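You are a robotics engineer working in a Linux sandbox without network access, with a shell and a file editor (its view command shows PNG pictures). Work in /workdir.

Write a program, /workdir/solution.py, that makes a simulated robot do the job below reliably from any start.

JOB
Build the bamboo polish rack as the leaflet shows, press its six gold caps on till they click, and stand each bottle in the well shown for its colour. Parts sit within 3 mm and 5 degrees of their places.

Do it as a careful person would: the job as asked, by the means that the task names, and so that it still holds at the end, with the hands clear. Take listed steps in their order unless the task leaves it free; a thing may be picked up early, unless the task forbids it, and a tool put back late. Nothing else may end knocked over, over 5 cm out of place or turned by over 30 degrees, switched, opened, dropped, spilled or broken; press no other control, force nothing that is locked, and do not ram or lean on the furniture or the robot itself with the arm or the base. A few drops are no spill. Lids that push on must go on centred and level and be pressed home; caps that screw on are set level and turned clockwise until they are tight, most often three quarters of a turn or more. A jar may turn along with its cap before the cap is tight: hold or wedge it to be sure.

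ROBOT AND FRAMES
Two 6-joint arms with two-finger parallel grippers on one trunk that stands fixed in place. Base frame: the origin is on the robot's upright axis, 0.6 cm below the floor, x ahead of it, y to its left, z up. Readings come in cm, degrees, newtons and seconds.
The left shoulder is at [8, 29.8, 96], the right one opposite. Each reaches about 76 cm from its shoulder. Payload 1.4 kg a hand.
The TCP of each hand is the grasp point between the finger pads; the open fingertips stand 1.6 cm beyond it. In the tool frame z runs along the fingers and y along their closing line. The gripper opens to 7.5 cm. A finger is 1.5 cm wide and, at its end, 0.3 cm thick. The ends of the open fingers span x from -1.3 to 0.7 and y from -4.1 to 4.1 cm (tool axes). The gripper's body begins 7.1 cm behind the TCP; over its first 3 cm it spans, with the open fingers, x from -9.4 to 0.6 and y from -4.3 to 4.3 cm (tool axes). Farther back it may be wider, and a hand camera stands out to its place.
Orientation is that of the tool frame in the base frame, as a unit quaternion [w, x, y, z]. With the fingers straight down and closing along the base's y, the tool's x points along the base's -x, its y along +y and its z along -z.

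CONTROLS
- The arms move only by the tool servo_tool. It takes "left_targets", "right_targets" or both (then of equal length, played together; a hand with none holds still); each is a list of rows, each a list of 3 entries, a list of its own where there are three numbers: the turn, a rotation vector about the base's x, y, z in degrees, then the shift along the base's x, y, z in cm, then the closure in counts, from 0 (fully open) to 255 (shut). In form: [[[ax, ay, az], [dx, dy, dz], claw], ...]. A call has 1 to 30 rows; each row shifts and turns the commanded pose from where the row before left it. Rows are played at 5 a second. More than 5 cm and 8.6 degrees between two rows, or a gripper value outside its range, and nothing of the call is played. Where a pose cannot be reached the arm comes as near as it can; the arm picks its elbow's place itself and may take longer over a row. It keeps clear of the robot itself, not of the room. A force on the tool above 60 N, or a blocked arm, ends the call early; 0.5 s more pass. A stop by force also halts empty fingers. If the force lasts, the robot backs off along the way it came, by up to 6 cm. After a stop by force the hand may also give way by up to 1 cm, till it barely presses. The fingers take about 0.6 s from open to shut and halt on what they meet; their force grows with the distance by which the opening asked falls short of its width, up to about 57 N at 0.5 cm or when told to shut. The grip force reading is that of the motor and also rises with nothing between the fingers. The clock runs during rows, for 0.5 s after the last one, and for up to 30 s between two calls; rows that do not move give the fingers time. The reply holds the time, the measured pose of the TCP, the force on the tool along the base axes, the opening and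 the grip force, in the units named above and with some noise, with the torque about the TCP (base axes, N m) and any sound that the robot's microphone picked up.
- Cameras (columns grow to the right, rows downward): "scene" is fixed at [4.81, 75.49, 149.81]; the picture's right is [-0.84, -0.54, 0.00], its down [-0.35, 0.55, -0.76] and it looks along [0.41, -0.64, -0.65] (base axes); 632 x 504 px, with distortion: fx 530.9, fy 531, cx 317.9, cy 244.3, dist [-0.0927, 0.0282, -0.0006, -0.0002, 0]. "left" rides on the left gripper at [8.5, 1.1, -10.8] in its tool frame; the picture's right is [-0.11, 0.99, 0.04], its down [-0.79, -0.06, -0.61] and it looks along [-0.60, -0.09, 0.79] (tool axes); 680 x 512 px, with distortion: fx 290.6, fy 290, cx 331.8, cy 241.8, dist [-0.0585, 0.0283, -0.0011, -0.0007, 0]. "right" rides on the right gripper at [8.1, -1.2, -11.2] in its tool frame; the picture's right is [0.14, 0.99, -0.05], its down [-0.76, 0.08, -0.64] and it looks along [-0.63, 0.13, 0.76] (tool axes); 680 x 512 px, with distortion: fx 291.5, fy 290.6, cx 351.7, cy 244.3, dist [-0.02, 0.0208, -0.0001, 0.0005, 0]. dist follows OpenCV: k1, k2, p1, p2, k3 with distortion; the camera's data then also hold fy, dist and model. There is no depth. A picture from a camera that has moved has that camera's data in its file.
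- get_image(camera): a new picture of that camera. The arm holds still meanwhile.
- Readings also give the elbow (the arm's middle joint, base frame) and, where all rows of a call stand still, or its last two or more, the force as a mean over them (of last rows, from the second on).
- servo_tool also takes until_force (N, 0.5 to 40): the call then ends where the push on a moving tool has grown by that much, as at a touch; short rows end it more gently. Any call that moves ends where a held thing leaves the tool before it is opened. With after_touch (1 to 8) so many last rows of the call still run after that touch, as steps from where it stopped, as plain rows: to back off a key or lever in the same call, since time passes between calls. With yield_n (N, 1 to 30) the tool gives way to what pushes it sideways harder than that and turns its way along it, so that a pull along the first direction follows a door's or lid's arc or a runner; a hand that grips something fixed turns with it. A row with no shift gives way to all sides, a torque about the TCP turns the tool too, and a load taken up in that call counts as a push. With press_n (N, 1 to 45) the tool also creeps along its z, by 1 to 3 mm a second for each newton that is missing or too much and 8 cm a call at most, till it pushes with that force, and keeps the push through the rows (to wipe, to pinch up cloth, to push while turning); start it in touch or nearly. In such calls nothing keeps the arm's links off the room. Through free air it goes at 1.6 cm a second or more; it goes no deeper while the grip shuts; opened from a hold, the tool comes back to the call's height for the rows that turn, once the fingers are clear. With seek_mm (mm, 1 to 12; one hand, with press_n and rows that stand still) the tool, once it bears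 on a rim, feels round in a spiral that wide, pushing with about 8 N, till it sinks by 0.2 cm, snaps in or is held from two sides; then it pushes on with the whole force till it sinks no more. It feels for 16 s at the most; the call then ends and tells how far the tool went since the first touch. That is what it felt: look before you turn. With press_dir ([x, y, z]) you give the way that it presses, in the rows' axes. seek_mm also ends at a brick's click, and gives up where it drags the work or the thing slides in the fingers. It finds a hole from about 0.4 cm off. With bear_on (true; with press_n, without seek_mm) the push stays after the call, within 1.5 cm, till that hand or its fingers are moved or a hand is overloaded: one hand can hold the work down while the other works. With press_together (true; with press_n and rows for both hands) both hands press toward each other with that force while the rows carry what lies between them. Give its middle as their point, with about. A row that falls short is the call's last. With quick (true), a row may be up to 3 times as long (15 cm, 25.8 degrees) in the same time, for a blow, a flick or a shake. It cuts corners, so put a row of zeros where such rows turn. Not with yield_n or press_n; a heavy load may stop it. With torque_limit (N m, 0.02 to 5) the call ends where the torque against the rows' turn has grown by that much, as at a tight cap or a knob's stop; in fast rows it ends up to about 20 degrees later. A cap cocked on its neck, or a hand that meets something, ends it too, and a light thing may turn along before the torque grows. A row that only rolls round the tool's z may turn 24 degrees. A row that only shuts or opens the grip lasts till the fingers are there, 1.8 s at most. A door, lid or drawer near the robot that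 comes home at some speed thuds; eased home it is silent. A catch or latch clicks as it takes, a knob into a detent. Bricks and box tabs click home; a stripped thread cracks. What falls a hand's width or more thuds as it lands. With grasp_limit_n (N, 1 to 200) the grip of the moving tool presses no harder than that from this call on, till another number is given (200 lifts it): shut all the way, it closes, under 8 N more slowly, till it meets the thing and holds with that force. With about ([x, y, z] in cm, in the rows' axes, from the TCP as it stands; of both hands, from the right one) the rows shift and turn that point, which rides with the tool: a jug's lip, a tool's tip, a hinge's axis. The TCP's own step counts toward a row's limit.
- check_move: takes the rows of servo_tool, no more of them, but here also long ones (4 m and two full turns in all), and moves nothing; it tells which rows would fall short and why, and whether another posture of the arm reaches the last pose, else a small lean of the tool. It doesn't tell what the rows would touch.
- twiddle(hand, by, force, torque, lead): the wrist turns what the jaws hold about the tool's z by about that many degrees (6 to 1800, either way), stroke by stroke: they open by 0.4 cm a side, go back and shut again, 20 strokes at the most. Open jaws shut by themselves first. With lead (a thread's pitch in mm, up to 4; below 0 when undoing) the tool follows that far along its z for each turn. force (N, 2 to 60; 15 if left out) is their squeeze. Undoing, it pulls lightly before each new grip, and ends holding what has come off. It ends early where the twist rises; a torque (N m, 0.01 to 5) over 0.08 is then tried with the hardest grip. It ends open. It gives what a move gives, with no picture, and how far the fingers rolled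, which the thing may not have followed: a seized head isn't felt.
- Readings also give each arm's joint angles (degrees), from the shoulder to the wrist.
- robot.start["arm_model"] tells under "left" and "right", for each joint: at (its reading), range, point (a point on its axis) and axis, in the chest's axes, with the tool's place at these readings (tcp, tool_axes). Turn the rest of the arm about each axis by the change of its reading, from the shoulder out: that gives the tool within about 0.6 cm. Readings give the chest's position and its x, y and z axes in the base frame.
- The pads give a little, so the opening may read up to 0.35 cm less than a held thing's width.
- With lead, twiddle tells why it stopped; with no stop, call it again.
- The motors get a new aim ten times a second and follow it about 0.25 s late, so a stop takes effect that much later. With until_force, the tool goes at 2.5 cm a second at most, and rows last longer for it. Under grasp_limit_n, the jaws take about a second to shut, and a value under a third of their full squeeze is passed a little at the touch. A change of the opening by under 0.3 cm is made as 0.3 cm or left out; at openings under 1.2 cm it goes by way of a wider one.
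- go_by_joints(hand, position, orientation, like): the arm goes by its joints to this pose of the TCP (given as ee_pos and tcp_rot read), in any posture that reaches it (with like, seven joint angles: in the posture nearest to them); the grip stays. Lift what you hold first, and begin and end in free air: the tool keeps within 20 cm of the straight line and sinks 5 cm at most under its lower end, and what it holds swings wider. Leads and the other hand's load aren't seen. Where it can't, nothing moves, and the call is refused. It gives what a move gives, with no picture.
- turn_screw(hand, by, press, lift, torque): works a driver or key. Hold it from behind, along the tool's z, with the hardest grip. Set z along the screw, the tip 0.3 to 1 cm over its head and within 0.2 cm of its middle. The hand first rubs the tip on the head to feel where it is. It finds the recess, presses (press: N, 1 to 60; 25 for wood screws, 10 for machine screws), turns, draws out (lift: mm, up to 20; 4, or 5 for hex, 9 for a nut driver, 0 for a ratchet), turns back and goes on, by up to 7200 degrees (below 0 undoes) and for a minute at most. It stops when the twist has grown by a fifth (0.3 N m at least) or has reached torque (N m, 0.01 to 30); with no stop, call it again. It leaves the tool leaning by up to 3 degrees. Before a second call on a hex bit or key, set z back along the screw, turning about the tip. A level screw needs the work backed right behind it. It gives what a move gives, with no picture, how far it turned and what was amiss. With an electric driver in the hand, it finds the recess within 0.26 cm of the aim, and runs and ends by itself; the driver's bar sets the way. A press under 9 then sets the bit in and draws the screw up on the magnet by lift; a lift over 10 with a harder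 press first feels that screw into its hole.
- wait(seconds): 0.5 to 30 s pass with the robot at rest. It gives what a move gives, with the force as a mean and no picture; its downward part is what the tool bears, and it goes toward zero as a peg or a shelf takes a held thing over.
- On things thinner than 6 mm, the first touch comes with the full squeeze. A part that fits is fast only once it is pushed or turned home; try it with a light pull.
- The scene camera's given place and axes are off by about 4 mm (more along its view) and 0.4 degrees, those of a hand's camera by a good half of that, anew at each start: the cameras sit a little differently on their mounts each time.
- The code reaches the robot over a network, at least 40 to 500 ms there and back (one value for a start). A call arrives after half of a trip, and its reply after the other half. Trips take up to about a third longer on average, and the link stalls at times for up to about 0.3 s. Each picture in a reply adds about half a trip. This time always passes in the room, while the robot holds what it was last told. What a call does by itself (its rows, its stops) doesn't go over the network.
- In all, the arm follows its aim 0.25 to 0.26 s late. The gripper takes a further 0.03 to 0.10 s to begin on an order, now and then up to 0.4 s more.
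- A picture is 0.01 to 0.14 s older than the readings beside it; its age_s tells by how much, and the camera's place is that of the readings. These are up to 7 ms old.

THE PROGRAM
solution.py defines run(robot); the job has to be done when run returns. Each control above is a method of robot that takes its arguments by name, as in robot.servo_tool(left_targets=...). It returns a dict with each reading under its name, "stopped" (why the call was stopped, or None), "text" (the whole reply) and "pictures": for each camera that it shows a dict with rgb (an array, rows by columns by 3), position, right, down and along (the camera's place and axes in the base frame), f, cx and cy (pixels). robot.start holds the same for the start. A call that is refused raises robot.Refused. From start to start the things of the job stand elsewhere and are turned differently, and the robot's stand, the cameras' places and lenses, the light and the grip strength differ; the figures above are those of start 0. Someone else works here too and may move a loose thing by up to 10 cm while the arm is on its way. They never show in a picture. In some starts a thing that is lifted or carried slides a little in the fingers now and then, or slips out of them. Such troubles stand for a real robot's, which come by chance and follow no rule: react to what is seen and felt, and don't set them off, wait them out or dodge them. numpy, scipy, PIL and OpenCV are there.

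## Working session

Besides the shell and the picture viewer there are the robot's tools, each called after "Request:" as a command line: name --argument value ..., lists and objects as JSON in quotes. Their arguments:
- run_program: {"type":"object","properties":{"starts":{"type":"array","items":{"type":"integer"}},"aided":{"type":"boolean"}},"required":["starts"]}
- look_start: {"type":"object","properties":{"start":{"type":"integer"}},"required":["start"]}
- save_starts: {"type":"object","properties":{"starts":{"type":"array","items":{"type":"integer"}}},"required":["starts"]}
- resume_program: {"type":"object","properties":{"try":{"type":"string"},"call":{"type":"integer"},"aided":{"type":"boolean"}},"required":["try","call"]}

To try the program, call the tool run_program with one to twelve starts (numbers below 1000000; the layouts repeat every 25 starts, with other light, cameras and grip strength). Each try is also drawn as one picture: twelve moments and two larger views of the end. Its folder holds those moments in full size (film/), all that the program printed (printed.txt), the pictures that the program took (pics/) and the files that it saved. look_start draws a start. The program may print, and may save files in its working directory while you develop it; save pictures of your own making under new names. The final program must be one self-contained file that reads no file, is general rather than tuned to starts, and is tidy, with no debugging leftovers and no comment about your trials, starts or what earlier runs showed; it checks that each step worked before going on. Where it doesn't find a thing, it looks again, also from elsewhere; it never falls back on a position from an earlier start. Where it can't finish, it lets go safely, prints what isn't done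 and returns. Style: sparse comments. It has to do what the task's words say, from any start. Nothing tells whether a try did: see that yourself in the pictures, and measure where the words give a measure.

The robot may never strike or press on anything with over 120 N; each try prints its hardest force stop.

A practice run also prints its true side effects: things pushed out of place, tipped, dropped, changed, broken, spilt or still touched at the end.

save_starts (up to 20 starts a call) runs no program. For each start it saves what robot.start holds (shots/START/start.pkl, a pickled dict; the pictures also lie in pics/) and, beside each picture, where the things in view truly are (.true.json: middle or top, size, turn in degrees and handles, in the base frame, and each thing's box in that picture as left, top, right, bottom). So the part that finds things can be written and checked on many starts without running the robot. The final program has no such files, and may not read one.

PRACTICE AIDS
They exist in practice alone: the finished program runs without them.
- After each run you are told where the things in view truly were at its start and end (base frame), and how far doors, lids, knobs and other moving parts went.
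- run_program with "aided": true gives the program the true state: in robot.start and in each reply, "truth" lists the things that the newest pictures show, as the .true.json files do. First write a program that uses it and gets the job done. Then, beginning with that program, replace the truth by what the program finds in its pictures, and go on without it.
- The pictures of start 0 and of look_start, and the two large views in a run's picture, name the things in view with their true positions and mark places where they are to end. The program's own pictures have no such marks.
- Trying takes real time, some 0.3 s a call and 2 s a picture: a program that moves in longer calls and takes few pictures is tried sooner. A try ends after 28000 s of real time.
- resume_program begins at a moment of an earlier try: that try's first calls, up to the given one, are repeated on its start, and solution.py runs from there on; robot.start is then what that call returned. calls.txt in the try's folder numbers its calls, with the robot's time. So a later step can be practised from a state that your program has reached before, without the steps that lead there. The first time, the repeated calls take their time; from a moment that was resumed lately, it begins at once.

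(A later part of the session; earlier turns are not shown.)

```bash
cd /workdir && cat o3.py | head -30; ls runs/053_start111/ov | sed -n 1,400p | tr '\n' ' ' | cut -c1-2500; python3 o3.py 053_start111 405 463 641
```

```text
import cv2,glob,os,numpy as np
import sys
run=sys.argv[1]; ims=[]
for n in sys.argv[2:]:
    F=sorted(glob.glob(f'runs/{run}/ov/*.jpg')); f=min(F,key=lambda f:abs(int(os.path.basename(f)[:-4])-int(n))); im=cv2.imread(f)[:400,90:590]; cv2.putText(im,os.path.basename(f),(2,14),0,.5,(255,255,255)); ims.append(im)
cv2.imwrite('v/m.png',np.hstack(ims))
040.jpg 042.jpg 044.jpg 046.jpg 049.jpg 051.jpg 053.jpg 055.jpg 058.jpg 060.jpg 062.jpg 064.jpg 066.jpg 069.jpg 071.jpg 083.jpg 085.jpg 087.jpg 089.jpg 104.jpg 106.jpg 109.jpg 113.jpg 115.jpg 117.jpg 126.jpg 128.jpg 133.jpg 135.jpg 137.jpg 146.jpg 149.jpg 153.jpg 156.jpg 158.jpg 164.jpg 166.jpg 170.jpg 173.jpg 175.jpg 184.jpg 186.jpg 192.jpg 195.jpg 197.jpg 204.jpg 207.jpg 212.jpg 214.jpg 216.jpg 222.jpg 225.jpg 230.jpg 232.jpg 234.jpg 239.jpg 241.jpg 245.jpg 247.jpg 249.jpg 255.jpg 258.jpg 262.jpg 264.jpg 266.jpg 272.jpg 274.jpg 278.jpg 280.jpg 282.jpg 288.jpg 290.jpg 297.jpg 299.jpg 301.jpg 306.jpg 308.jpg 318.jpg 327.jpg 340.jpg 350.jpg 360.jpg 372.jpg 378.jpg 380.jpg 382.jpg 389.jpg 392.jpg 399.jpg 401.jpg 403.jpg 405.jpg 408.jpg 415.jpg 417.jpg 419.jpg 421.jpg 424.jpg 429.jpg 431.jpg 433.jpg 435.jpg 438.jpg 443.jpg 445.jpg 447.jpg 449.jpg 452.jpg 457.jpg 459.jpg 461.jpg 463.jpg 466.jpg 471.jpg 473.jpg 475.jpg 477.jpg 480.jpg 485.jpg 487.jpg 489.jpg 491.jpg 494.jpg 499.jpg 501.jpg 503.jpg 506.jpg 509.jpg 516.jpg 518.jpg 520.jpg 522.jpg 525.jpg 530.jpg 532.jpg 534.jpg 536.jpg 539.jpg 544.jpg 546.jpg 548.jpg 550.jpg 553.jpg 561.jpg 563.jpg 565.jpg 567.jpg 570.jpg 578.jpg 580.jpg 582.jpg 584.jpg 587.jpg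 592.jpg 594.jpg 596.jpg 598.jpg 601.jpg 606.jpg 608.jpg 610.jpg 613.jpg 616.jpg 621.jpg 623.jpg 625.jpg 627.jpg 630.jpg 635.jpg 637.jpg 639.jpg 641.jpg 646.jpg 648.jpg 652.jpg 654.jpg 656.jpg 658.jpg 660.jpg 667.jpg 669.jpg 673.jpg 675.jpg 677.jpg 679.jpg 681.jpg 686.jpg 688.jpg 690.jpg 697.jpg 699.jpg 706.jpg 708.jpg 710.jpg 716.jpg 718.jpg 725.jpg 727.jpg 729.jpg 737.jpg 739.jpg 744.jpg 746.jpg 748.jpg 755.jpg 757.jpg 764.jpg 766.jpg 768.jpg 775.jpg 777.jpg 781.jpg 783.jpg 785.jpg 790.jpg 792.jpg 797.jpg 799.jpg 801.jpg 810.jpg 812.jpg 816.jpg 818.jpg 820.jpg 828.jpg 831.jpg 
```

View /workdir/v/m.png

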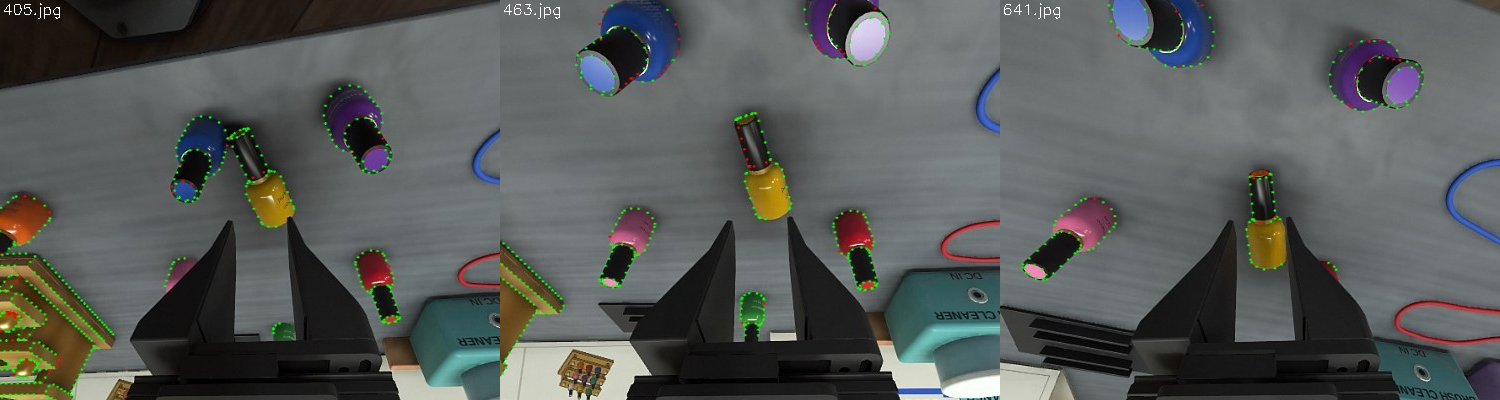

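```bash
cd /workdir && sed -n 1,543p parts/d_world.py
```

```text
# ---------------------------------------------------------------- what is where

RESTING = np.array([0.15, 0.15, 0, 0, 0, 0.02])


def on_table(reach, turn):
    """Uncertainty of a thing that lies flat, as a twist in level axes."""
    return RESTING + (0, 0, turn, reach, reach, 0)


def after_slide(shape):
    """Uncertainty of a thing that has slid between the pads, as a twist in tool axes."""
    reach = min(0.8, 0.3 * shape.radius)
    return np.array([0.3, 6, 0.3, reach, 0.02, reach])


class Thing:
    """A part. Its pose is kept relative to its carrier: the table (None), a hand (its name) or the base."""

    def __init__(self, shape, index):
        self.shape, self.slots = shape, slice(index, index + 6)
        self.carrier = self.local = self.fit = self.colour = None
        self.in_holder = self.lost = self.missed = self.just_found = False

    def fits_worse(self, wooden, turned):
        """Whether the last picture showed less than that share of its edges."""
        return self.fit is not None and self.fit < (wooden if self.shape.period else turned)


class World:
    """A Kalman filter over the arms' kinematic errors and the poses of the parts, fed by edges in the pictures."""

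    HEIGHT, SCALE, STAND_LIMIT, FIXED = 0, 1, 2, 59
    ARM = {"left": slice(3, 31), "right": slice(31, 59)}
    OFFSET, SAG, STAND, MOUNT, PLAY = slice(0, 6), slice(6, 10), slice(10, 16), slice(16, 22), slice(22, 28)
    ARM_DOUBT = np.array([0.7, 1, 1, 4, 3, 3, 0.3, 0.5, 2, 3, 0.3, 0.6, 0.5, 1.5, 1.5, 1.0,
                          0.25, 0.25, 0.25, 0.2, 0.2, 0.3, 0.12, 0.05, 0.05, 0.1, 0.14, 0.14])

    def __init__(self, brackets):
        self.brackets = brackets
        self.forget()

    def forget(self):
        self.things, self.grey, self.furniture, self.right_limit = [], {}, [], -50.0
        self.x = np.zeros(self.FIXED)
        self.x[:3] = 74.5, 0.96, 8.9
        self.P = np.diag(np.r_[1.5, 0.03, 0.3, self.ARM_DOUBT, self.ARM_DOUBT] ** 2)
        for hand in SIGN:
            self.x[self.ARM[hand]][self.SAG] = 0.4, 0.6, 3.8, 6.0
            # However the joints err, the fingertips are read to within about a centimetre.
            A = self.arm_jacobians(hand, np.array([0, 20, 95, 65, 0, 0]))[0][3:]
            A[:, self.HEIGHT] = 0
            self.P -= self.P @ A.T @ np.linalg.solve(A @ self.P @ A.T + 0.5 * np.eye(3), A @ self.P)
        self.first_doubt = self.P.copy()

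    @property
    def scale(self):
        return self.x[self.SCALE]

    def joint_errors(self, hand, q):
        """Offsets, sag, and a misplaced stand, which the joints follow only up to a limit."""
        errors = self.x[self.ARM[hand]]
        stand = np.linalg.solve(jacobian(hand, q), errors[self.STAND])
        stand /= max(1, np.abs(stand).max() / self.x[self.STAND_LIMIT])
        return errors[self.OFFSET] + errors[self.PLAY] + stand + (0, *errors[self.SAG] * gravity_load(q), 0)

    def links(self, hand, q):
        return raised(np.array(links(hand, q + self.joint_errors(hand, q))), -self.x[self.HEIGHT])

    def tool(self, hand, q):
        """Where the tool truly is at these joint readings."""
        return self.links(hand, q)[-1]

    def joints(self, hand, T, rounds=2):
        """The readings at which the tool truly is at T, or None out of reach."""
        q = true = ik(hand, raised(T, self.x[self.HEIGHT]))
        if not within_limits(true, -1):
            return None
        for _ in range(rounds):
            q = true - self.joint_errors(hand, np.maximum(q, LOW_LIMIT - 4))
        return q

    def bracket(self, hand):
        return self.brackets[hand] @ nudge(self.x[self.ARM[hand]][self.MOUNT])

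    def arm_jacobians(self, hand, q):
        """Twists of the tool and of the camera, each in its own frame, for a change of each state."""
        tool = self.tool(hand, q)
        J = np.zeros((6, len(self.P)))
        for k in [self.HEIGHT, *range(self.FIXED)[self.ARM[hand]]]:
            self.x[k] += 1e-4
            D = inv(tool) @ self.tool(hand, q)
            self.x[k] -= 1e-4
            J[:, k] = np.array([D[2, 1] / RAD, D[0, 2] / RAD, D[1, 0] / RAD, *D[:3, 3]]) / 1e-4
        camera = adjoint(inv(self.bracket(hand))) @ J
        camera[:, self.ARM[hand]][:, self.MOUNT] = np.eye(6)
        return J, camera

    def all(self, shape):
        return [thing for thing in self.things if thing.shape is shape]

    def place_of(self, thing, tool=None):
        if thing.carrier is None:
            return thing.local
        return (tool if thing.carrier in SIGN else thing.carrier.local) @ thing.local

    def middle_of(self, thing):
        return apply(self.place_of(thing), thing.shape.middle * self.scale)

    def top_of(self, thing):
        """Where a finger that comes down over the part's middle meets it."""
        top = apply(self.place_of(thing), thing.shape.skin * self.scale)[:, 2].max()
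        return np.r_[self.middle_of(thing)[:2], top - (SHELF_TOP - WELL_FLOOR) * self.scale * (thing.shape is SHELF)]

    def standing(self):
        return [thing for thing in self.things if not (thing.carrier in SIGN or thing.lost or thing.carrier and thing.carrier.lost)]

    def placed(self):
        return [(thing.shape, self.place_of(thing)) for thing in self.standing()]

    def fixtures(self):
        return [(WALL, shift(0, self.right_limit, 0))] + self.furniture

    def add(self, shape, T, doubt):
        thing = Thing(shape, len(self.P))
        self.P = np.pad(self.P, (0, 6))
        self.things.append(thing)
        self.put(thing, None, T, doubt)
        return thing

    def put(self, thing, carrier, local, doubt):
        thing.carrier, thing.local = carrier, local
        thing.lost = thing.missed = thing.in_holder = False
        self.P[thing.slots] = self.P[:, thing.slots] = 0
        self.loosen(thing, doubt)

    def loosen(self, thing, doubt, pivot=None):
        """Adds uncertainty, given as a twist along the carrier's axes about the pivot."""
        A = adjoint(inv(thing.local) @ shift(*(thing.local[:3, 3] if pivot is None else pivot))) * doubt
        self.P[thing.slots, thing.slots] += A @ A.T

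    def fade(self, factor):
        """Trusts all that was learnt that many times less, though no less than at the start."""
        self.P = self.P * factor
        A = np.eye(len(self.P))[:self.FIXED]
        self.P -= self.P @ A.T @ np.linalg.solve(A @ self.P @ A.T + self.first_doubt / (1 - 1 / factor), A @ self.P)

    def age(self, held):
        """Lets old pictures count for less, and allows for a slip of the held part."""
        drift = np.r_[0, 0, 0, self.ARM_DOUBT, self.ARM_DOUBT] * 0.004
        self.P[:self.FIXED, :self.FIXED] += np.diag(drift ** 2)
        for thing in self.standing():
            self.loosen(thing, np.array([0.02, 0.02, 0.03, 0.015, 0.015, 0.002]) * (0.4 if thing.carrier else 1))
        if held:
            self.loosen(held, np.array([0.05, 0.5, 0.05, 0.04, 0.005, 0.04]), np.zeros(3))

    def carried(self, thing, tool_J):
        """The twist that a change of each state gives a part by way of its carrier."""
        if thing.carrier in SIGN:
            return adjoint(inv(thing.local)) @ tool_J
        A = np.zeros((6, len(self.P)))
        if thing.carrier:
            A[:, thing.carrier.slots] = adjoint(inv(thing.local))
        return A

    def hand_over(self, thing, carrier, hand, q):
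        """Passes a part to or from the hand, keeping what is known of its pose."""
        tool, tool_J = self.tool(hand, q), self.arm_jacobians(hand, q)[0]
        T, F = self.place_of(thing, tool), np.eye(len(self.P))
        F[thing.slots] += self.carried(thing, tool_J)
        thing.carrier, thing.local, thing.in_holder = carrier, np.eye(4), False
        thing.local = inv(self.place_of(thing, tool)) @ T
        F[thing.slots] -= self.carried(thing, tool_J)
        self.P = F @ self.P @ F.T

    def reframe(self, thing, turn):
        """Turns a symmetrical part's frame within it."""
        F = np.eye(len(self.P))
        F[thing.slots, thing.slots] = adjoint(inv(turn))
        thing.local, self.P = thing.local @ turn, F @ self.P @ F.T

    def constrain(self, thing, local, free, doubt, pivot):
        """Moves a part to where its contacts put it; only along the free axes does the earlier uncertainty stay."""
        A, F = adjoint(inv(local) @ shift(*pivot)), np.eye(len(self.P))
        F[thing.slots, thing.slots] = (A * free) @ np.linalg.inv(A)
        thing.local, self.P = local, F @ self.P @ F.T
        self.loosen(thing, np.array(doubt), pivot)

    def locate(self, view):
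        """Sets the view's camera pose from the present calibration."""
        self.x[self.ARM[view.hand]][self.PLAY] = view.play
        view.pose = self.tool(view.hand, view.q) @ self.bracket(view.hand)
        view.grey = self.grey.get(view.hand)
        if view.clear is None:
            view.hide_gripper(self.bracket(view.hand))

    def hidden(self, points, eye, placed):
        out = np.zeros(len(points), bool)
        rays = unit(points - eye)
        for shape, T in placed:
            to_middle = apply(T, shape.middle * self.scale) - eye
            near = (to_middle @ to_middle - (rays @ to_middle) ** 2 < shape.radius ** 2) & ~out
            if near.any():
                out[near] = shape.blocks(apply(inv(T), points[near]) / self.scale, apply(inv(T), eye) / self.scale)
        return out

    def visible_outline(self, view, shape, T, placed, held=False):
        """Local points, pixels and pixel normals of the edges that the view should show."""
        eye = view.pose[:3, 3]
        points, tangents = shape.outline(apply(inv(T), eye) / self.scale)
        points = points * self.scale
        seen = inv(view.pose) @ T
        uv = view.project(apply(seen, points))
        keep = view.at(view.barely_clear if held and shape is CAP else view.clear, uv)
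        keep[keep] = ~self.hidden(apply(T, points[keep]), eye, placed)
        points, uv = points[keep], uv[keep]
        normal = unit(view.project(apply(seen, points + 0.02 * tangents[keep])) - uv)[:, ::-1] * (1, -1)
        return points, uv, normal

    def agreement(self, shape, poses, views, outlines=None, blur=3.0, masks=None):
        """How well each pose agrees with the paint in the views and, given outlines, with their edges."""
        paint = {name: np.zeros((2, len(poses))) for name in shape.core}
        edge = np.zeros((2, len(poses)))
        for k, view in enumerate(views):
            seen = inv(view.pose) @ poses
            for name, points in shape.core.items():
                uv = view.project(apply_all(seen, points * self.scale))
                votes = view.at(view.paint(name), uv) * (view.at(masks[k], uv) if masks else 1)
                paint[name] += votes.mean(1), np.abs(votes).mean(1)
            if outlines and len(outlines[k][0]):
                points, _, normal = outlines[k]
                uv = view.project(apply_all(seen, points))
                layer = np.round(np.arctan2(normal[:, 1], normal[:, 0]) / RAD / 30).astype(int) % 6
                clear = view.at(view.clear, uv)
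                near = np.maximum(0, 1 - view.at(view.edge_distances(shape is CAP and poses[0, 2, 3] < BASE_TOP), uv, layer) / (4 * blur))
                edge[0] += np.where(clear, near, 0.3).sum(1)
                edge[1] += len(points)
        return np.min([votes / (count + 0.1) for votes, count in paint.values()], 0), edge[0] / (edge[1] + 1)

    def settle(self, shape, T, spread, views, placed=(), masks=None, count=400, rounds=5):
        """Samples poses round T, ever closer, for the one that agrees best. Gives it with both agreements."""
        random = np.random.default_rng(0)
        mean, weigh = np.zeros(6), np.linalg.inv(spread + 1e-8 * np.eye(6))
        for _ in range(rounds):
            centre = T @ nudge(mean)
            outlines = [self.visible_outline(view, shape, centre, [(shape, centre), *placed]) for view in views]
            outlines = [[part[::1 + len(part) // 90] for part in outline] for outline in outlines]
            twists = mean + random.standard_normal((count, 6)) @ np.linalg.cholesky(spread + 1e-8 * np.eye(6)).T
            twists[0] = mean
            nearest = min(np.linalg.norm(view.pose[:3, 3] - centre[:3, 3]) for view in views)
            blur = np.clip(1.5 * self.scatter(shape, spread) * views[0].focal[0] / nearest, 3, 40)
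            paint, edge = self.agreement(shape, T @ nudges(twists), views, outlines, blur, masks)
            score = 0.5 * paint + edge - 0.002 * ((twists @ weigh) * twists).sum(1)
            best = twists[np.argsort(-score)[:count // 16]]
            mean, spread = best[0], (best - best[0]).T @ (best - best[0]) / len(best) * 0.6 + 0.02 * spread
        paint, edge = self.agreement(shape, (T @ nudge(mean))[None], views, outlines, 3.0, masks)
        return T @ nudge(mean), paint[0], edge[0]

    @staticmethod
    def scatter(shape, spread):
        """Roughly how far the points of a shape stray under this covariance of its twist."""
        points = shape.skin[::1 + len(shape.skin) // 12] * (1 if shape.period else UP)
        rows = np.concatenate([np.cross(points[:, None], np.eye(3)) * RAD, np.tile(np.eye(3), (len(points), 1, 1))], 2)
        return np.sqrt(max(((rows @ spread) * rows).sum() / len(points) / 2, 0))

    def snapshot(self, views):
        parts = [(thing.local, thing.fit) for thing in self.things]
        return self.x.copy(), self.P.copy(), parts, {view: (view.pose, view.play) for view in views}

    def restore(self, state):
        self.x, self.P = state[0].copy(), state[1].copy()
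        for thing, (local, fit) in zip(self.things, state[2]):
            thing.local, thing.fit = local, fit
        for view, (camera, play) in state[3].items():
            view.pose, view.play = camera, play

    def track(self, view):
        """Observes a picture. Where parts don't fit, it tries again, doubting first the arm, then those parts."""
        before = self.snapshot([view])
        quality = self.observe(view)
        best = self.snapshot([view])
        for doubt_arm in (True, False):
            misfits = [thing for thing in self.things if thing.fits_worse(*((0.8, 0.6) if thing.carrier in SIGN else (0.55, 0.35)))]
            if not misfits or doubt_arm and quality > 0.65:
                continue
            poor = np.mean([thing.fit for thing in misfits])
            self.restore(before)
            if doubt_arm:
                self.fade(6)
            else:
                for thing in misfits:
                    self.distrust(thing)
            other = self.observe(view, 4 if doubt_arm else 1)
            note("  retrack", doubt_arm, [t.shape.name for t in misfits], quality, other)  # dev
            if other > quality and np.mean([thing.fit or 0 for thing in misfits]) > poor + 0.15:
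                quality, best = other, self.snapshot([view])
            self.restore(best)
        view.fits = {thing: thing.fit for thing in self.things if thing.fit is not None}
< truncated lines 301-307 >
... 0.1, 0.15]) if thing.carrier or thing.in_holder else on_table(0.6, 3))

    def notice_gaps(self, view):
        """Marks the loose parts as lost in whose places the picture shows the bare table."""
        eye = view.pose[:3, 3]
        for thing in self.standing():
            if not thing.carrier and thing.fits_worse(0.5, 0.3) and np.linalg.norm(self.middle_of(thing) - eye) < 40:
                core = next(iter(thing.shape.core.values())) * self.scale
                votes = view.votes("table", apply(thing.local, core), view.clear)
                thing.lost = (votes > 0).mean() > (0.3 if thing.shape.period else 0.8)
                if thing.lost: note("GONE", thing.shape.name, self.things.index(thing), thing.fit)  # dev

    def observe(self, view, slack=1):
        """Corrects arm and parts by one picture. Each part's fit becomes the share of its edges that were found."""
        hand = view.hand
        play = np.arange(self.FIXED)[self.ARM[hand]][self.PLAY]
        self.P[play] = self.P[:, play] = 0
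        self.P[play, play] = (slack * self.ARM_DOUBT[self.PLAY]) ** 2
        self.locate(view)
        tool_J, camera_J = self.arm_jacobians(hand, view.q)
        present = self.standing() + [thing for thing in self.things if thing.carrier == hand]
        prior_x, prior_places = self.x.copy(), [thing.local for thing in self.things]
        for thing in self.things:
            thing.fit = None

        def assume(change):
            self.x = prior_x + change[:self.FIXED]
            for thing, local in zip(self.things, prior_places):
                thing.local = local @ nudge(change[thing.slots])
            tool = self.tool(hand, view.q)
            view.pose, view.play = tool @ self.bracket(hand), self.x[play]
            places = {thing: self.place_of(thing, tool) for thing in present}
            solids = [(thing.shape, T) for thing, T in places.items()]
            return places, solids + self.furniture + [(HOLDER_RAILS, T) for thing, T in places.items() if thing.in_holder]

        def relative_jacobian(thing):
            A = self.carried(thing, tool_J) - adjoint(inv(places[thing]) @ view.pose) @ camera_J
            A[:, thing.slots] += np.eye(6)
            return A

        change, doubt = np.zeros(len(self.P)), self.P
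        places, solids = assume(change)
        shown = {}
        for thing in present:
            if np.linalg.norm(places[thing][:3, 3] - view.pose[:3, 3]) < 58:
                count = len(self.visible_outline(view, thing.shape, places[thing], solids, thing.carrier == hand)[0])
                if count >= (25 if thing.shape.period else 8):
                    shown[thing] = count
        reach = {}
        for thing in sorted(shown, key=shown.get, reverse=True):
            A = relative_jacobian(thing)
            spread = A @ doubt @ A.T
            zoom = view.focal[0] / np.linalg.norm(apply(places[thing], thing.shape.middle) - view.pose[:3, 3])
            reach[thing] = 2.5 * self.scatter(thing.shape, spread) * zoom
            if reach[thing] > 8:
                others = [solid for solid in solids if solid[1] is not places[thing] or solid[0] is HOLDER_RAILS]
                T, _, edge = self.settle(thing.shape, places[thing], spread, [view], others, count=800, rounds=7)
                if edge > 0.4:
                    noise = np.diag(np.repeat([(2 / zoom / thing.shape.radius / RAD) ** 2, (1 / zoom) ** 2], 3))
                    gain = doubt @ A.T @ np.linalg.inv(spread + noise)
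                    change, doubt = change + gain @ twist_of(inv(places[thing]) @ T), doubt - gain @ A @ doubt
                    places, solids = assume(change)

        rounds = 5 if max(reach.values(), default=0) > 4 else 3
        information = np.zeros_like(self.P)
        for step in range(rounds):
            blocks = []
            for thing in shown:
                points, uv, normal = self.visible_outline(view, thing.shape, places[thing], solids, thing.carrier == hand)
                points, uv, normal = (part[lone_edges(uv, normal)] for part in (points, uv, normal))
                if len(points) < 6:
                    continue
                span = max(2.0, np.clip(reach[thing], 3, 7) * 0.65 ** step)
                offset, found = view.find_edges(uv, normal, np.full(len(uv), span), not thing.carrier and thing.shape is CAP)
                thing.fit = np.mean(found & (np.abs(offset) < 1.2))
                if step >= rounds - 1 and thing.fit < 0.3:
                    continue
                seen = inv(view.pose) @ places[thing]
                moved = view.project(apply(seen, points[:, None] + 0.01 * np.eye(3))) - uv[:, None]
                slope = (moved * normal[:, None]).sum(2) / 0.01
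                rows = np.c_[np.cross(points, slope) * RAD, slope, (slope * points).sum(1) / self.scale]
                A = np.vstack([relative_jacobian(thing), np.eye(len(self.P))[self.SCALE]])
                noise = span / 4 * (1.5 if thing.shape.period else 2.5) * max(1, found.sum() / 50) ** 0.5
                blocks.append((A, rows[found], offset[found] + rows[found] @ (A @ change), span / 3.5, noise))
            for _ in range(3):
                information, pull = np.zeros_like(self.P), np.zeros(len(self.P))
                for A, rows, target, soft, noise in blocks:
                    weight = 1 / (1 + ((target - rows @ (A @ change)) / soft) ** 2) / noise ** 2
                    information += A.T @ ((rows.T * weight) @ rows) @ A
                    pull += A.T @ (rows.T @ (weight * target))
                change = np.linalg.solve(np.eye(len(pull)) + self.P @ information, self.P @ pull)
            places, solids = assume(change)
        P = np.linalg.solve(np.eye(len(change)) + self.P @ information, self.P)
        self.P = (P + P.T) / 2
        counts = {thing: min(count, 80) for thing, count in shown.items() if thing.fit is not None}
        return sum(thing.fit * count for thing, count in counts.items()) / max(1, sum(counts.values()))

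    def search(self, shape, views, rests, most, cells, spread=(0.3, 0.3, 3, 0.4, 0.4, 0.1), least=(0.3, 0.55)):
        """Poses of up to so many parts of this shape, over these spots of the table, that no known part accounts for."""
        placed = self.placed() + self.furniture * (shape is CAP)
        known = [apply(T, hull * self.scale) for other, T in placed if (shape, other) != (BOTTLE, BASE) for hull in other.hulls]
        masks = [~view.cover([apply(inv(view.pose), hull) for hull in known], 2) for view in views]
        heart = next(iter(shape.core.values())).mean(0) * self.scale
        guesses = []
        for rest in rests:
            rest = pose(rest[:3, :3], rest[:3, 3] * self.scale)
            spots = cells
            for name, core in list(shape.core.items())[:None if rest[2, 2] > 0.9 else 1]:
                height = UP * apply(rest, core.mean(0) * self.scale)[2]
                votes = np.array([view.votes(name, spots + height, mask) for view, mask in zip(views, masks)])
                spots = spots[votes.sum(0) > 0.2 * np.abs(votes).sum(0) + min(1.0, 0.3 * len(views))]
            spots = spots + UP * apply(rest, heart)[2]
            if shape is CAP:
                around = spots[:, None] + ring((0, 0, 0), 2.3, 8)[:, :3]
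                spots = spots[(sum(view.votes("wood", around, mask) for view, mask in zip(views, masks)) > 0).sum(1) < 3]
            elif shape.period:
                # A wall may have the wood's colour, but then it goes on upward.
                above = np.array([view.votes("wood", spots + UP * z, mask) for view, mask in zip(views, masks) for z in (6, 8, 10)])
                spots = spots[above.sum(0) < 0.7 * np.abs(above).sum(0) + 1.5]
            spots = np.random.default_rng(0).permutation(spots)[:4000]
            period = shape.period if abs(rest[2, 2]) > 0.9 else 360
            for yaw in np.arange(0, period or 1, 6 if shape.period else 15):
                R = rz(yaw) @ rest[:3, :3]
                poses = np.tile(pose(R), (len(spots), 1, 1))
                poses[:, :3, 3] = spots - R @ heart
                guesses.append(poses)
        guesses = np.concatenate(guesses)
        guesses = guesses[self.plausible(shape, guesses, views, masks)]
        paint = self.agreement(shape, guesses, views, masks=masks)[0]
        corners = apply_all(guesses, shape.skin[::1 + len(shape.skin) // 8])
        tried = []
        core = np.vstack(list(shape.core.values())) * self.scale
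        while len(tried) < 12 + 6 * most and len(paint) and paint.max() > 0.3:
            k = paint.argmax()
            A = adjoint(pose(guesses[k][:3, :3].T)) * spread
            near = self.best_views(views, guesses[k])
            T, _, edge = result = self.settle(shape, guesses[k], A @ A.T, near, placed, masks, 160, 3)
            if edge > least[1] - 0.15:
                T, _, edge = result = self.settle(shape, T, A @ A.T / 3, near, placed, masks, 160, 4)
            tried.append(result)
            paint[np.linalg.norm(corners - corners[k], axis=2).max(1) < 1.0 + 0.1 * shape.radius] = -1
            if edge < 0.06 and shape.period:
                paint[np.linalg.norm((corners - corners[k]).mean(1), axis=1) < 6] = -1
            if edge > 0.7:
                inside = shape.distance(apply_all(inv(T) @ guesses, core).reshape(-1, 3) / self.scale) < 0.4
                paint[inside.reshape(len(guesses), -1).mean(1) > 0.3] = -1
        found = []
        for T, paint, edge in sorted(tried, key=lambda result: -0.5 * result[1] - result[2]):
            apart = all(other.distance(apply(inv(U) @ T, core) / self.scale).min() > 0.1
                        for other, U in placed + [(shape, U) for U, _ in found])
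            if paint > least[0] and edge > least[1] + 0.4 * max(0, 0.8 - paint) and apart and len(found) < most:
                found.append((T, 0.5 * paint + edge))
        return found

    def search_tumbled(self, shape, last, views):
        """The best pose, with its score, near the last one for a part that may lie or lean on others."""
        def cells(points):
            return np.clip((points - middle)[..., :2] * 4 + 100, 0, 199).astype(np.int32)

        def apart(poses):
            points = apply_all(poses, core).reshape(-1, 3)
            shares = [(other.distance(apply(inv(U), points) / s) < 0).reshape(len(poses), len(core)).mean(1) for other, U in placed]
            return np.max([np.zeros(len(poses)), *shares], 0) < 0.3

        def refined(results, count, turn, reach, rounds):
            spread = np.diag(np.repeat([turn, reach], 3) ** 2)
            results = [self.settle(shape, T, spread, views, placed, None, 240, rounds) for T, _ in results[:count]]
            return sorted([(T, 0.5 * paint + edge) for T, paint, edge in results if apart(T[None])[0]], key=lambda result: -result[1])

        s, middle = self.scale, apply(last, shape.middle * self.scale)
        placed = [(other, U) for other, U in self.placed() if np.linalg.norm((U[:3, 3] - middle)[:2]) < 16 + other.radius + shape.radius]
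        core = np.vstack(list(shape.core.values())) * s
        relief = np.zeros((200, 200), np.float32)
        for hull in sorted((apply(T, hull * s) for other, T in placed for hull in other.hulls), key=lambda hull: hull[:, 2].max()):
            cv2.fillConvexPoly(relief, cv2.convexHull(cells(hull)), hull[:, 2].max())
        offsets = np.arange(-8, 8.1, 0.4 if shape is CAP else 0.8)
        guesses = [(last, np.inf)]
        for R in tumbles(shape, last):
            poses = np.tile(pose(R), (len(offsets) ** 2, 1, 1))
            poses[:, :3, 3] = middle + lattice(offsets, offsets, [0]) - R @ shape.middle * s
            skin = apply_all(poses, shape.skin * s)
            column, row = cells(skin).transpose(2, 0, 1)
            on_top, on_ground = (relief[row, column] - skin[..., 2]).max(1), -skin[..., 2].min(1)
            poses = np.concatenate([poses, poses])
            poses[:, 2, 3] += np.r_[on_top - 0.03 * shape.radius, on_ground + HOLDER_TOP]
            paint = self.agreement(shape, poses, views)[0]
            if shape is BOTTLE:
                paint[paint > 0.3] *= apart(poses[paint > 0.3])
            poses = poses[paint > max(0.3, paint.max() - 0.3)]
            if len(poses):
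                T = poses[len(poses) // 4]
                outlines = [[part[::2] for part in self.visible_outline(view, shape, T, [(shape, T)])] for view in views]
                score = (0.5, 1) @ np.array(self.agreement(shape, poses, views, outlines, 5 + shape.radius))
                guesses.append((poses[score.argmax()], score.max()))
        guesses = sorted(guesses, key=lambda guess: -guess[1])
        return refined(refined(refined(guesses, 80, 6, 0.5, 3), 16, 3, 0.3, 5), 5, 1.5, 0.15, 5)[:1]

    def plausible(self, shape, guesses, views, masks):
        """Indices of the best guesses by a quick test of a few inner points."""
        name, core = next(iter(shape.core.items()))
        order = np.argsort(-np.linalg.norm(core - core.mean(0), axis=1))
        keep, misses = np.arange(len(guesses)), np.zeros(len(guesses))
        for tested, point in enumerate(core[order] * self.scale):
            spots = guesses[keep, :3, :3] @ point + guesses[keep, :3, 3]
            misses[keep] += sum(view.votes(name, spots, mask) for view, mask in zip(views, masks)) < 0
            keep = keep[misses[keep] <= 2 + 0.15 * tested]
        return keep[np.argsort(misses[keep] + np.random.default_rng(0).random(len(keep)))[:6000]]

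    @staticmethod
    def best_views(views, T):
        """The nearest few views of a place, and a spread of the others."""
        showing = [view for view in views if view.at(view.clear, view.pixels(T[:3, 3]))] or views
        showing = sorted(showing, key=lambda view: np.linalg.norm(view.pose[:3, 3] - T[:3, 3]))
        return showing[:3] + showing[3:11][::1 + len(showing) // 8]


def tumbles(shape, T):
    """The turns in which a part may come to rest when it falls from the pose T."""
    if not shape.period:
        step = 45 if shape is CAP else 18
        return [rz(yaw) @ ry(lean) for lean in range(0, 127, step)
                for yaw in np.linspace(0, 360, 1 + int(360 / step * np.sin(lean * RAD)), endpoint=False)]
    along = np.eye(3)[np.ptp(shape.skin, axis=0).argmax()]
    heading = np.arctan2(*(T[:3, :3] @ along)[1::-1]) / RAD - 90 * along[1]
    return [rz(heading + yaw) @ rot(pitch * np.cross(UP, along)) @ rot(roll * along)
            for yaw, pitch, roll in lattice(range(-45, 46, 15), range(-30, 31, 15), range(-90, 91, 18))]


def lone_edges(uv, normal):
    """Leaves out edges that run so close beside another that the picture merges them."""
    keep = np.ones(len(uv), bool)
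    if len(uv) > 1:
        a, b = cKDTree(uv).query_pairs(12, output_type="ndarray").T
        gap = np.abs(((uv[a] - uv[b]) * normal[a]).sum(1))
        twins = (np.abs((normal[a] * normal[b]).sum(1)) > 0.985) & (gap > 0.8) & (gap < 2.8)
        keep[a[twins]] = keep[b[twins]] = False
    return keep
```

```bash
cd /workdir && cat parts/b_shapes.py; cat lib.py; ls runs/053_start111/state | tr '\n' ' '
```

```text
# ---------------------------------------------------------------- the parts, at their nominal size

BASE_TOP, SLOT_FLOOR, SLOT_X = 1.7, 0.7, 9.4
ROW_Y, STEP_TOP, PEG_HEIGHT, PEG_RADIUS = (-5.0, 0.0, 5.0), (2.8, 5.4, 8.0), 1.95, 0.3
SHELF_TOP, WELL_FLOOR, WELL_X = 1.2, 0.4, (-5.0, 0.0, 5.0)
BOTTLE_RADIUS, HOLDER_TOP = 1.45, 0.5
PAD, FINGERTIPS = 1.0, np.array([0.05, 0, 1.6])


def line(a, b):
    a, b = np.array(a, float), np.array(b, float)
    count = max(2, int(np.linalg.norm(b - a) / 0.7))
    along = (np.arange(count)[:, None] + 0.5) / count * 0.92 + 0.04
    return np.hstack([a + along * (b - a), np.tile(unit(b - a), (count, 1))])


def loop(corners):
    return np.vstack([line(a, b) for a, b in zip(corners, np.roll(corners, 1, 0))])


def prism(corners, depth):
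    corners = np.array(corners, float)
    return np.vstack([loop(corners), loop(corners + depth)] + [line(c, c + depth) for c in corners])


def oblong(half_x, half_y, z=0.0, x=0.0):
    return [(x - half_x, -half_y, z), (x + half_x, -half_y, z), (x + half_x, half_y, z), (x - half_x, half_y, z)]


def ring(centre, radius, count):
    a = np.arange(count) * 2 * np.pi / count
    return np.c_[np.array(centre) + radius * np.c_[np.cos(a), np.sin(a), 0 * a], -np.sin(a), np.cos(a), 0 * a]


class Shape:
    """A kind of part: boxes and turned pieces, its sharp edges, inner points by paint, and the ways it can rest."""

    def __init__(self, name, period, core, rests, boxes=(), turned=(), edges=()):
        self.name, self.period, self.core, self.rests = name, period, core, rests
        self.edges = np.vstack([np.zeros((0, 6)), *edges])
        self.turned = [(np.array([0, y, 0.0]), np.array(profile)) for y, profile in turned]
        solids = [(*low, *high, False) for low, high in boxes]
        for (_, y, _), profile in self.turned:
            r = profile[:, 0].max()
            solids.append((-r, y - r, profile[0, 1], r, y + r, profile[-1, 1], True))
        solids = np.array(solids, float)
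        self.centres, self.halves = (solids[:, :3] + solids[:, 3:6]) / 2, (solids[:, 3:6] - solids[:, :3]) / 2
        self.is_round = solids[:, 6] > 0
        self.hulls = [lattice(*zip(low, high)) for low, high in boxes]
        self.hulls += [np.vstack([ring(foot + UP * z, r, 8)[:, :3] for r, z in profile]) for foot, profile in self.turned]
        self.skin = np.vstack(self.hulls + [self.edges[::2, :3]])
        self.middle = (self.skin.min(0) + self.skin.max(0)) / 2
        self.radius = np.linalg.norm(self.skin - self.middle, axis=1).max()

    def outline(self, eye):
        """Points and tangents on the edges and on the silhouette as seen from the eye."""
        found = [self.edges]
        for foot, profile in self.turned:
            sight = unit(eye - foot - UP * profile[:, 1].mean())
            across = unit([-sight[1], sight[0] + 1e-6, 0])
            k = np.diff(profile[:, 1]).argmax()
            for side in (-across, across):
                found.append(line(*(foot + r * side + z * UP for r, z in profile[k:k + 2])))
            count = int(3 + 4 * profile[k, 0]) if len(self.turned) > 1 else 11
            a = (np.arange(2 * count)[:, None] + 0.5) * np.pi / count
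            out = np.cos(a) * across + np.sin(a) * np.cross(sight, across)
            flat = np.hypot(out[:, 0], out[:, 1])
            r, z = profile[(np.c_[flat, out[:, 2]] @ profile.T).argmax(1)].T
            found.append(np.c_[foot + np.c_[out[:, :2] * (r / flat)[:, None], z], np.cross(out, sight)])
        found = np.vstack(found)
        return found[:, :3], found[:, 3:]

    def blocks(self, points, eye):
        """Which points have this shape between them and the eye."""
        start = points[:, None] - self.centres
        way = (eye - points)[:, None] + 1e-9
        halves = self.halves - np.where(self.is_round, 0.15 * self.halves[:, 0], 0.03)[:, None]
        halves[self.is_round, 2] -= 0.2 * self.halves[self.is_round, 0]
        a, b = (-halves - start) / way, (halves - start) / way
        enter, leave = np.maximum(np.minimum(a, b).max(2), 0), np.minimum(np.maximum(a, b).min(2), 1)
        nearest = np.clip(-(start * way)[..., :2].sum(2) / (way[..., :2] ** 2).sum(2), enter, leave)
        passes = np.linalg.norm((start + nearest[..., None] * way)[..., :2], axis=2) > halves[:, 0]
        return ((leave > enter) & ~(passes & self.is_round)).any(1)

    def distance(self, points):
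        d = np.abs(points[:, None] - self.centres)
        d[:, self.is_round, 0] = np.hypot(d[:, self.is_round, 0], d[:, self.is_round, 1])
        d[:, self.is_round, 1] = 0
        d -= self.halves
        return (np.linalg.norm(np.maximum(d, 0), axis=2) + np.minimum(d.max(2), 0)).min(1)


def make_side():
    outline, boxes, pegs, core = [(-0.6, 7.5, 0), (-0.6, -7.5, 0)], [], [], []
    for y, top in zip(ROW_Y, STEP_TOP):
        outline += [(-0.6, y - 2.5, top), (-0.6, y + 2.5, top)]
        boxes.append(((-0.6, y - 2.5, 0), (0.6, 7.5, top)))
        pegs.append((y, [(PEG_RADIUS, top), (PEG_RADIUS, top + PEG_HEIGHT - 0.1), (PEG_RADIUS - 0.1, top + PEG_HEIGHT)]))
        core += [(0, y + dy, z) for dy in (-2.2, -0.7, 0.7, 2.2) for z in np.arange(top - 0.3, 1, -2.2)]
        core.append((0, y, top + 1.6))
    lying = [pose(ry(a), (0, 0, 0.6)) for a in (-90, 90)]
    return Shape("side", 360, {"wood": np.array(core)}, [shift(0, 0, HOLDER_TOP), pose()] + lying,
                 boxes, pegs, [prism(outline, (1.2, 0, 0))])


SIDE = make_side()
BASE = Shape("base", 180, {"wood": lattice(np.linspace(-11.2, 11.2, 8), np.linspace(-8.4, 8.4, 6), [1.3])}, [pose()],
             [((-11.8, -9, 0), (11.8, 9, BASE_TOP))], (),
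             [prism(oblong(11.8, 9), (0, 0, BASE_TOP))] + [loop(oblong(0.655, 7.56, BASE_TOP, x)) for x in (-SLOT_X, SLOT_X)])
SHELF = Shape("shelf", 180, {"wood": lattice(np.linspace(-10.4, 10.4, 12), (-2, 2), [0.8])}, [pose()],
              [((-10.8, -2.35, 0), (10.8, 2.35, SHELF_TOP))], (),
              [prism(oblong(10.8, 2.35), (0, 0, SHELF_TOP))] + [ring((x, 0, SHELF_TOP), 0.345, 8) for x in (-SLOT_X, SLOT_X)]
              + [ring((x, 0, SHELF_TOP), 1.515, 14) for x in WELL_X])
CAP = Shape("cap", 0, {"wood": np.vstack([ring((0, 0, z), 0.35, 4)[:, :3] for z in (0.5, 1.0)])},
            [pose(), pose(ry(90), (0, 0, 0.8))], turned=[(0, [(0.785, 0), (0.785, 1.1), (0.63, 1.37), (0.3, 1.51), (0, 1.55)])])
BOTTLE = Shape("bottle", 0, {"dark": np.vstack([ring((0, 0, z), 0.35, 4)[:, :3] for z in (4.3, 5.1)]),
                             "colour": np.vstack([ring((0, 0, z), 1.0, 5)[:, :3] for z in (0.8, 2.0)])},
               [pose(), pose(ry(80), (0, 0, 1.4)), pose(ry(90), (0, 0, 1.4))],
               turned=[(0, [(1.28, 0), (1.43, 0.25), (1.43, 2.9), (1.22, 3.35), (0.8, 3.6)]), (0, [(0.8, 3.85), (0.7, 6.9)])],
               edges=[ring((0, 0, 6.95), 0.56, 8)])
HOLDER_RAILS = Shape("rails", 180, {}, [], [((-1.3, -5.0, -0.5), (1.3, 5.0, 1.1))])


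def finger_pieces(width):
    """Convex pieces of the gripper in the tool frame."""
    levels = [(1.6, -0.5, 0.3), (-1.0, -2.3, 0.75), (-5.3, -7.1, 2.4), (-7.1, -8.6, 2.4)]
    pieces = []
    for side in (-1, 1):
        slices = [side * np.array([0, width / 2, 0]) + [(0.6, 0, z), (0.6, side * out, z), (far, 0, z), (far, side * out, z)]
                  for z, far, out in levels]
        pieces += [np.vstack(pair) for pair in zip(slices, slices[1:])]
    return pieces + [lattice((-9.4, 0.6), (-4.6, 4.6), (-6.2, -10.5))]
import build,pickle,time,glob,json,os,sys
open('/workdir/v/sol.py','w').write(build.source()); sys.path.insert(0,'/workdir/v')
import sol
from sol import *
from mont import mont
from tab import truth
np.set_printoptions(precision=2,suppress=True,linewidth=170)
def calls(run):
    L=[]
    with open(f'{run}/calls.pkl','rb') as f:
        try:
            while 1: L.append(pickle.load(f))
        except EOFError: return L
_P={}
def picfile(run,n,c=None):
    if n==0: return f'{run}/pics/000_{c}.png'
    if run not in _P:
        N=[c[0] for c in calls(run) if c[1]=='get_image']
        _P[run]=dict(zip(N,sorted(glob.glob(f'{run}/pics/*.png'),key=lambda f:int(os.path.basename(f).split('_')[0]))[-len(N):]))
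    return _P[run][n]
def withpics(run,n,r):
    return dict(r,pictures={c:dict(p,rgb=cv2.imread(picfile(run,n,c))[...,::-1].copy()) for c,p in r['pictures'].items()})
class Replay:
    class Refused(Exception): pass
    def __init__(s,run,n=0):
        s.run=run; s.L={c[0]:c for c in calls(run)}; DEV['n']=n; s.start=withpics(run,n,s.L[n][3]) if n==0 else s.L[n][3]
    def __getattr__(s,name):
        def call(**kw):
            DEV['n']+=1; n,nm,k,r=s.L[DEV['n']]; assert nm==name,(n,nm,name)
            return withpics(s.run,n,r)
        return call
def topmap(b,z=5):
    w=b.world; r=np.clip(b.room,-1,6); im=cv2.resize(np.where(r>0,120+r*15,30).astype(np.uint8),None,fx=z,fy=z,interpolation=0); im=np.dstack([im]*3)
    P=lambda p:((p[:,[1,0]]-(TABLE_AREA[2],TABLE_AREA[0])+.5)*z).astype(np.int32)
    for sh,T in w.furniture: cv2.polylines(im,[cv2.convexHull(P(apply(T,sh.hulls[0])))],True,(0,0,255))
    for t in w.standing():
        c={'base':(60,150,220),'side':(20,70,140),'shelf':(80,190,240),'cap':(0,255,255),'bottle':(200,0,200)}[t.shape.name]
        for h in t.shape.hulls: cv2.fillConvexPoly(im,cv2.convexHull(P(apply(w.place_of(t),h*w.scale))),c)
    return im[::-1,::-1].copy()
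def swatch(tones):
    t=np.array(tones); c=np.exp(np.c_[-t[:,1],0*t[:,0],t[:,0]]); c=c/c.max(1,keepdims=True)*np.exp(t[:,2:])*130
    return cv2.resize(np.clip(c,0,255).astype(np.uint8).reshape(3,3,3),None,fx=25,fy=25,interpolation=0)
def tracks(run,first=None):
    """per servo call: n, hand, commanded joints per row, reached joints before and after"""
    C=(calls(first[0])[:first[1]+1] if first else [])+calls(run)[1 if first else 0:]; cmd={h:read_pose(C[0][3],h) for h in SIGN}; last=C[0][3]; out=[]
    for n,name,kw,r in C[1:]:
        if name!='servo_tool': continue
        for h in SIGN:
            if h+'_targets' in kw:
                Q=[ik(h,cmd[h])]
                for a,d,c in kw[h+'_targets']: cmd[h]=pose(rot(a)@cmd[h][:3,:3],cmd[h][:3,3]+d); Q.append(ik(h,cmd[h]))
                if all(q is not None for q in Q): out.append((n,h,np.array(Q),ik(h,read_pose(last,h)),ik(h,read_pose(r,h))))
        last=r
    return out
def viewof(run,n,w,width=None):
    C={c[0]:c for c in calls(run)}; r=withpics(run,n,C[n][3]); h,p=next(iter(r['pictures'].items()))
    k=n
    while C[k][1]=='get_image': k-=1
    v=View(h,p,ik(h,camera_pose(p)@inv(w.brackets[h])),C[k][3][h+'_grip_width']); w.locate(v); return v
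def crop(im,c,z,r=(340,256)):
    im=cv2.copyMakeBorder(im,r[1],r[1],r[0],r[0],0); x,y=np.clip((np.array(c)*z).astype(int),0,(680*z,512*z)); return im[y:y+2*r[1],x:x+2*r[0]]
000_step.pkl 038_sweep.pkl 066_step.pkl 085_step.pkl 106_step.pkl 121_fit.pkl 126_step.pkl 141_fit.pkl 146_step.pkl 159_fit.pkl 164_step.pkl 179_fit.pkl 184_step.pkl 199_fit.pkl 204_step.pkl 218_fit.pkl 222_step.pkl 235_fit.pkl 239_step.pkl 251_fit.pkl 255_step.pkl 268_fit.pkl 272_step.pkl 284_fit.pkl 288_step.pkl 302_fit.pkl 306_step.pkl 316_step.pkl 325_step.pkl 337_step.pkl 348_step.pkl 358_step.pkl 369_step.pkl 385_fit.pkl 389_step.pkl 397_step.pkl 403_search.pkl 419_search.pkl 433_search.pkl 447_search.pkl 461_search.pkl 475_search.pkl 489_search.pkl 503_search.pkl 504_step.pkl 520_search.pkl 534_search.pkl 548_search.pkl 565_search.pkl 582_search.pkl 596_search.pkl 610_search.pkl 611_step.pkl 625_search.pkl 639_search.pkl 658_search.pkl 679_search.pkl 693_fit.pkl 697_step.pkl 712_fit.pkl 716_step.pkl 733_fit.pkl 737_step.pkl 751_fit.pkl 755_step.pkl 771_fit.pkl 775_step.pkl 786_fit.pkl 790_step.pkl 805_fit.pkl 810_step.pkl 824_fit.pkl 828_step.pkl 831_step.pkl 832_end.pkl 
```

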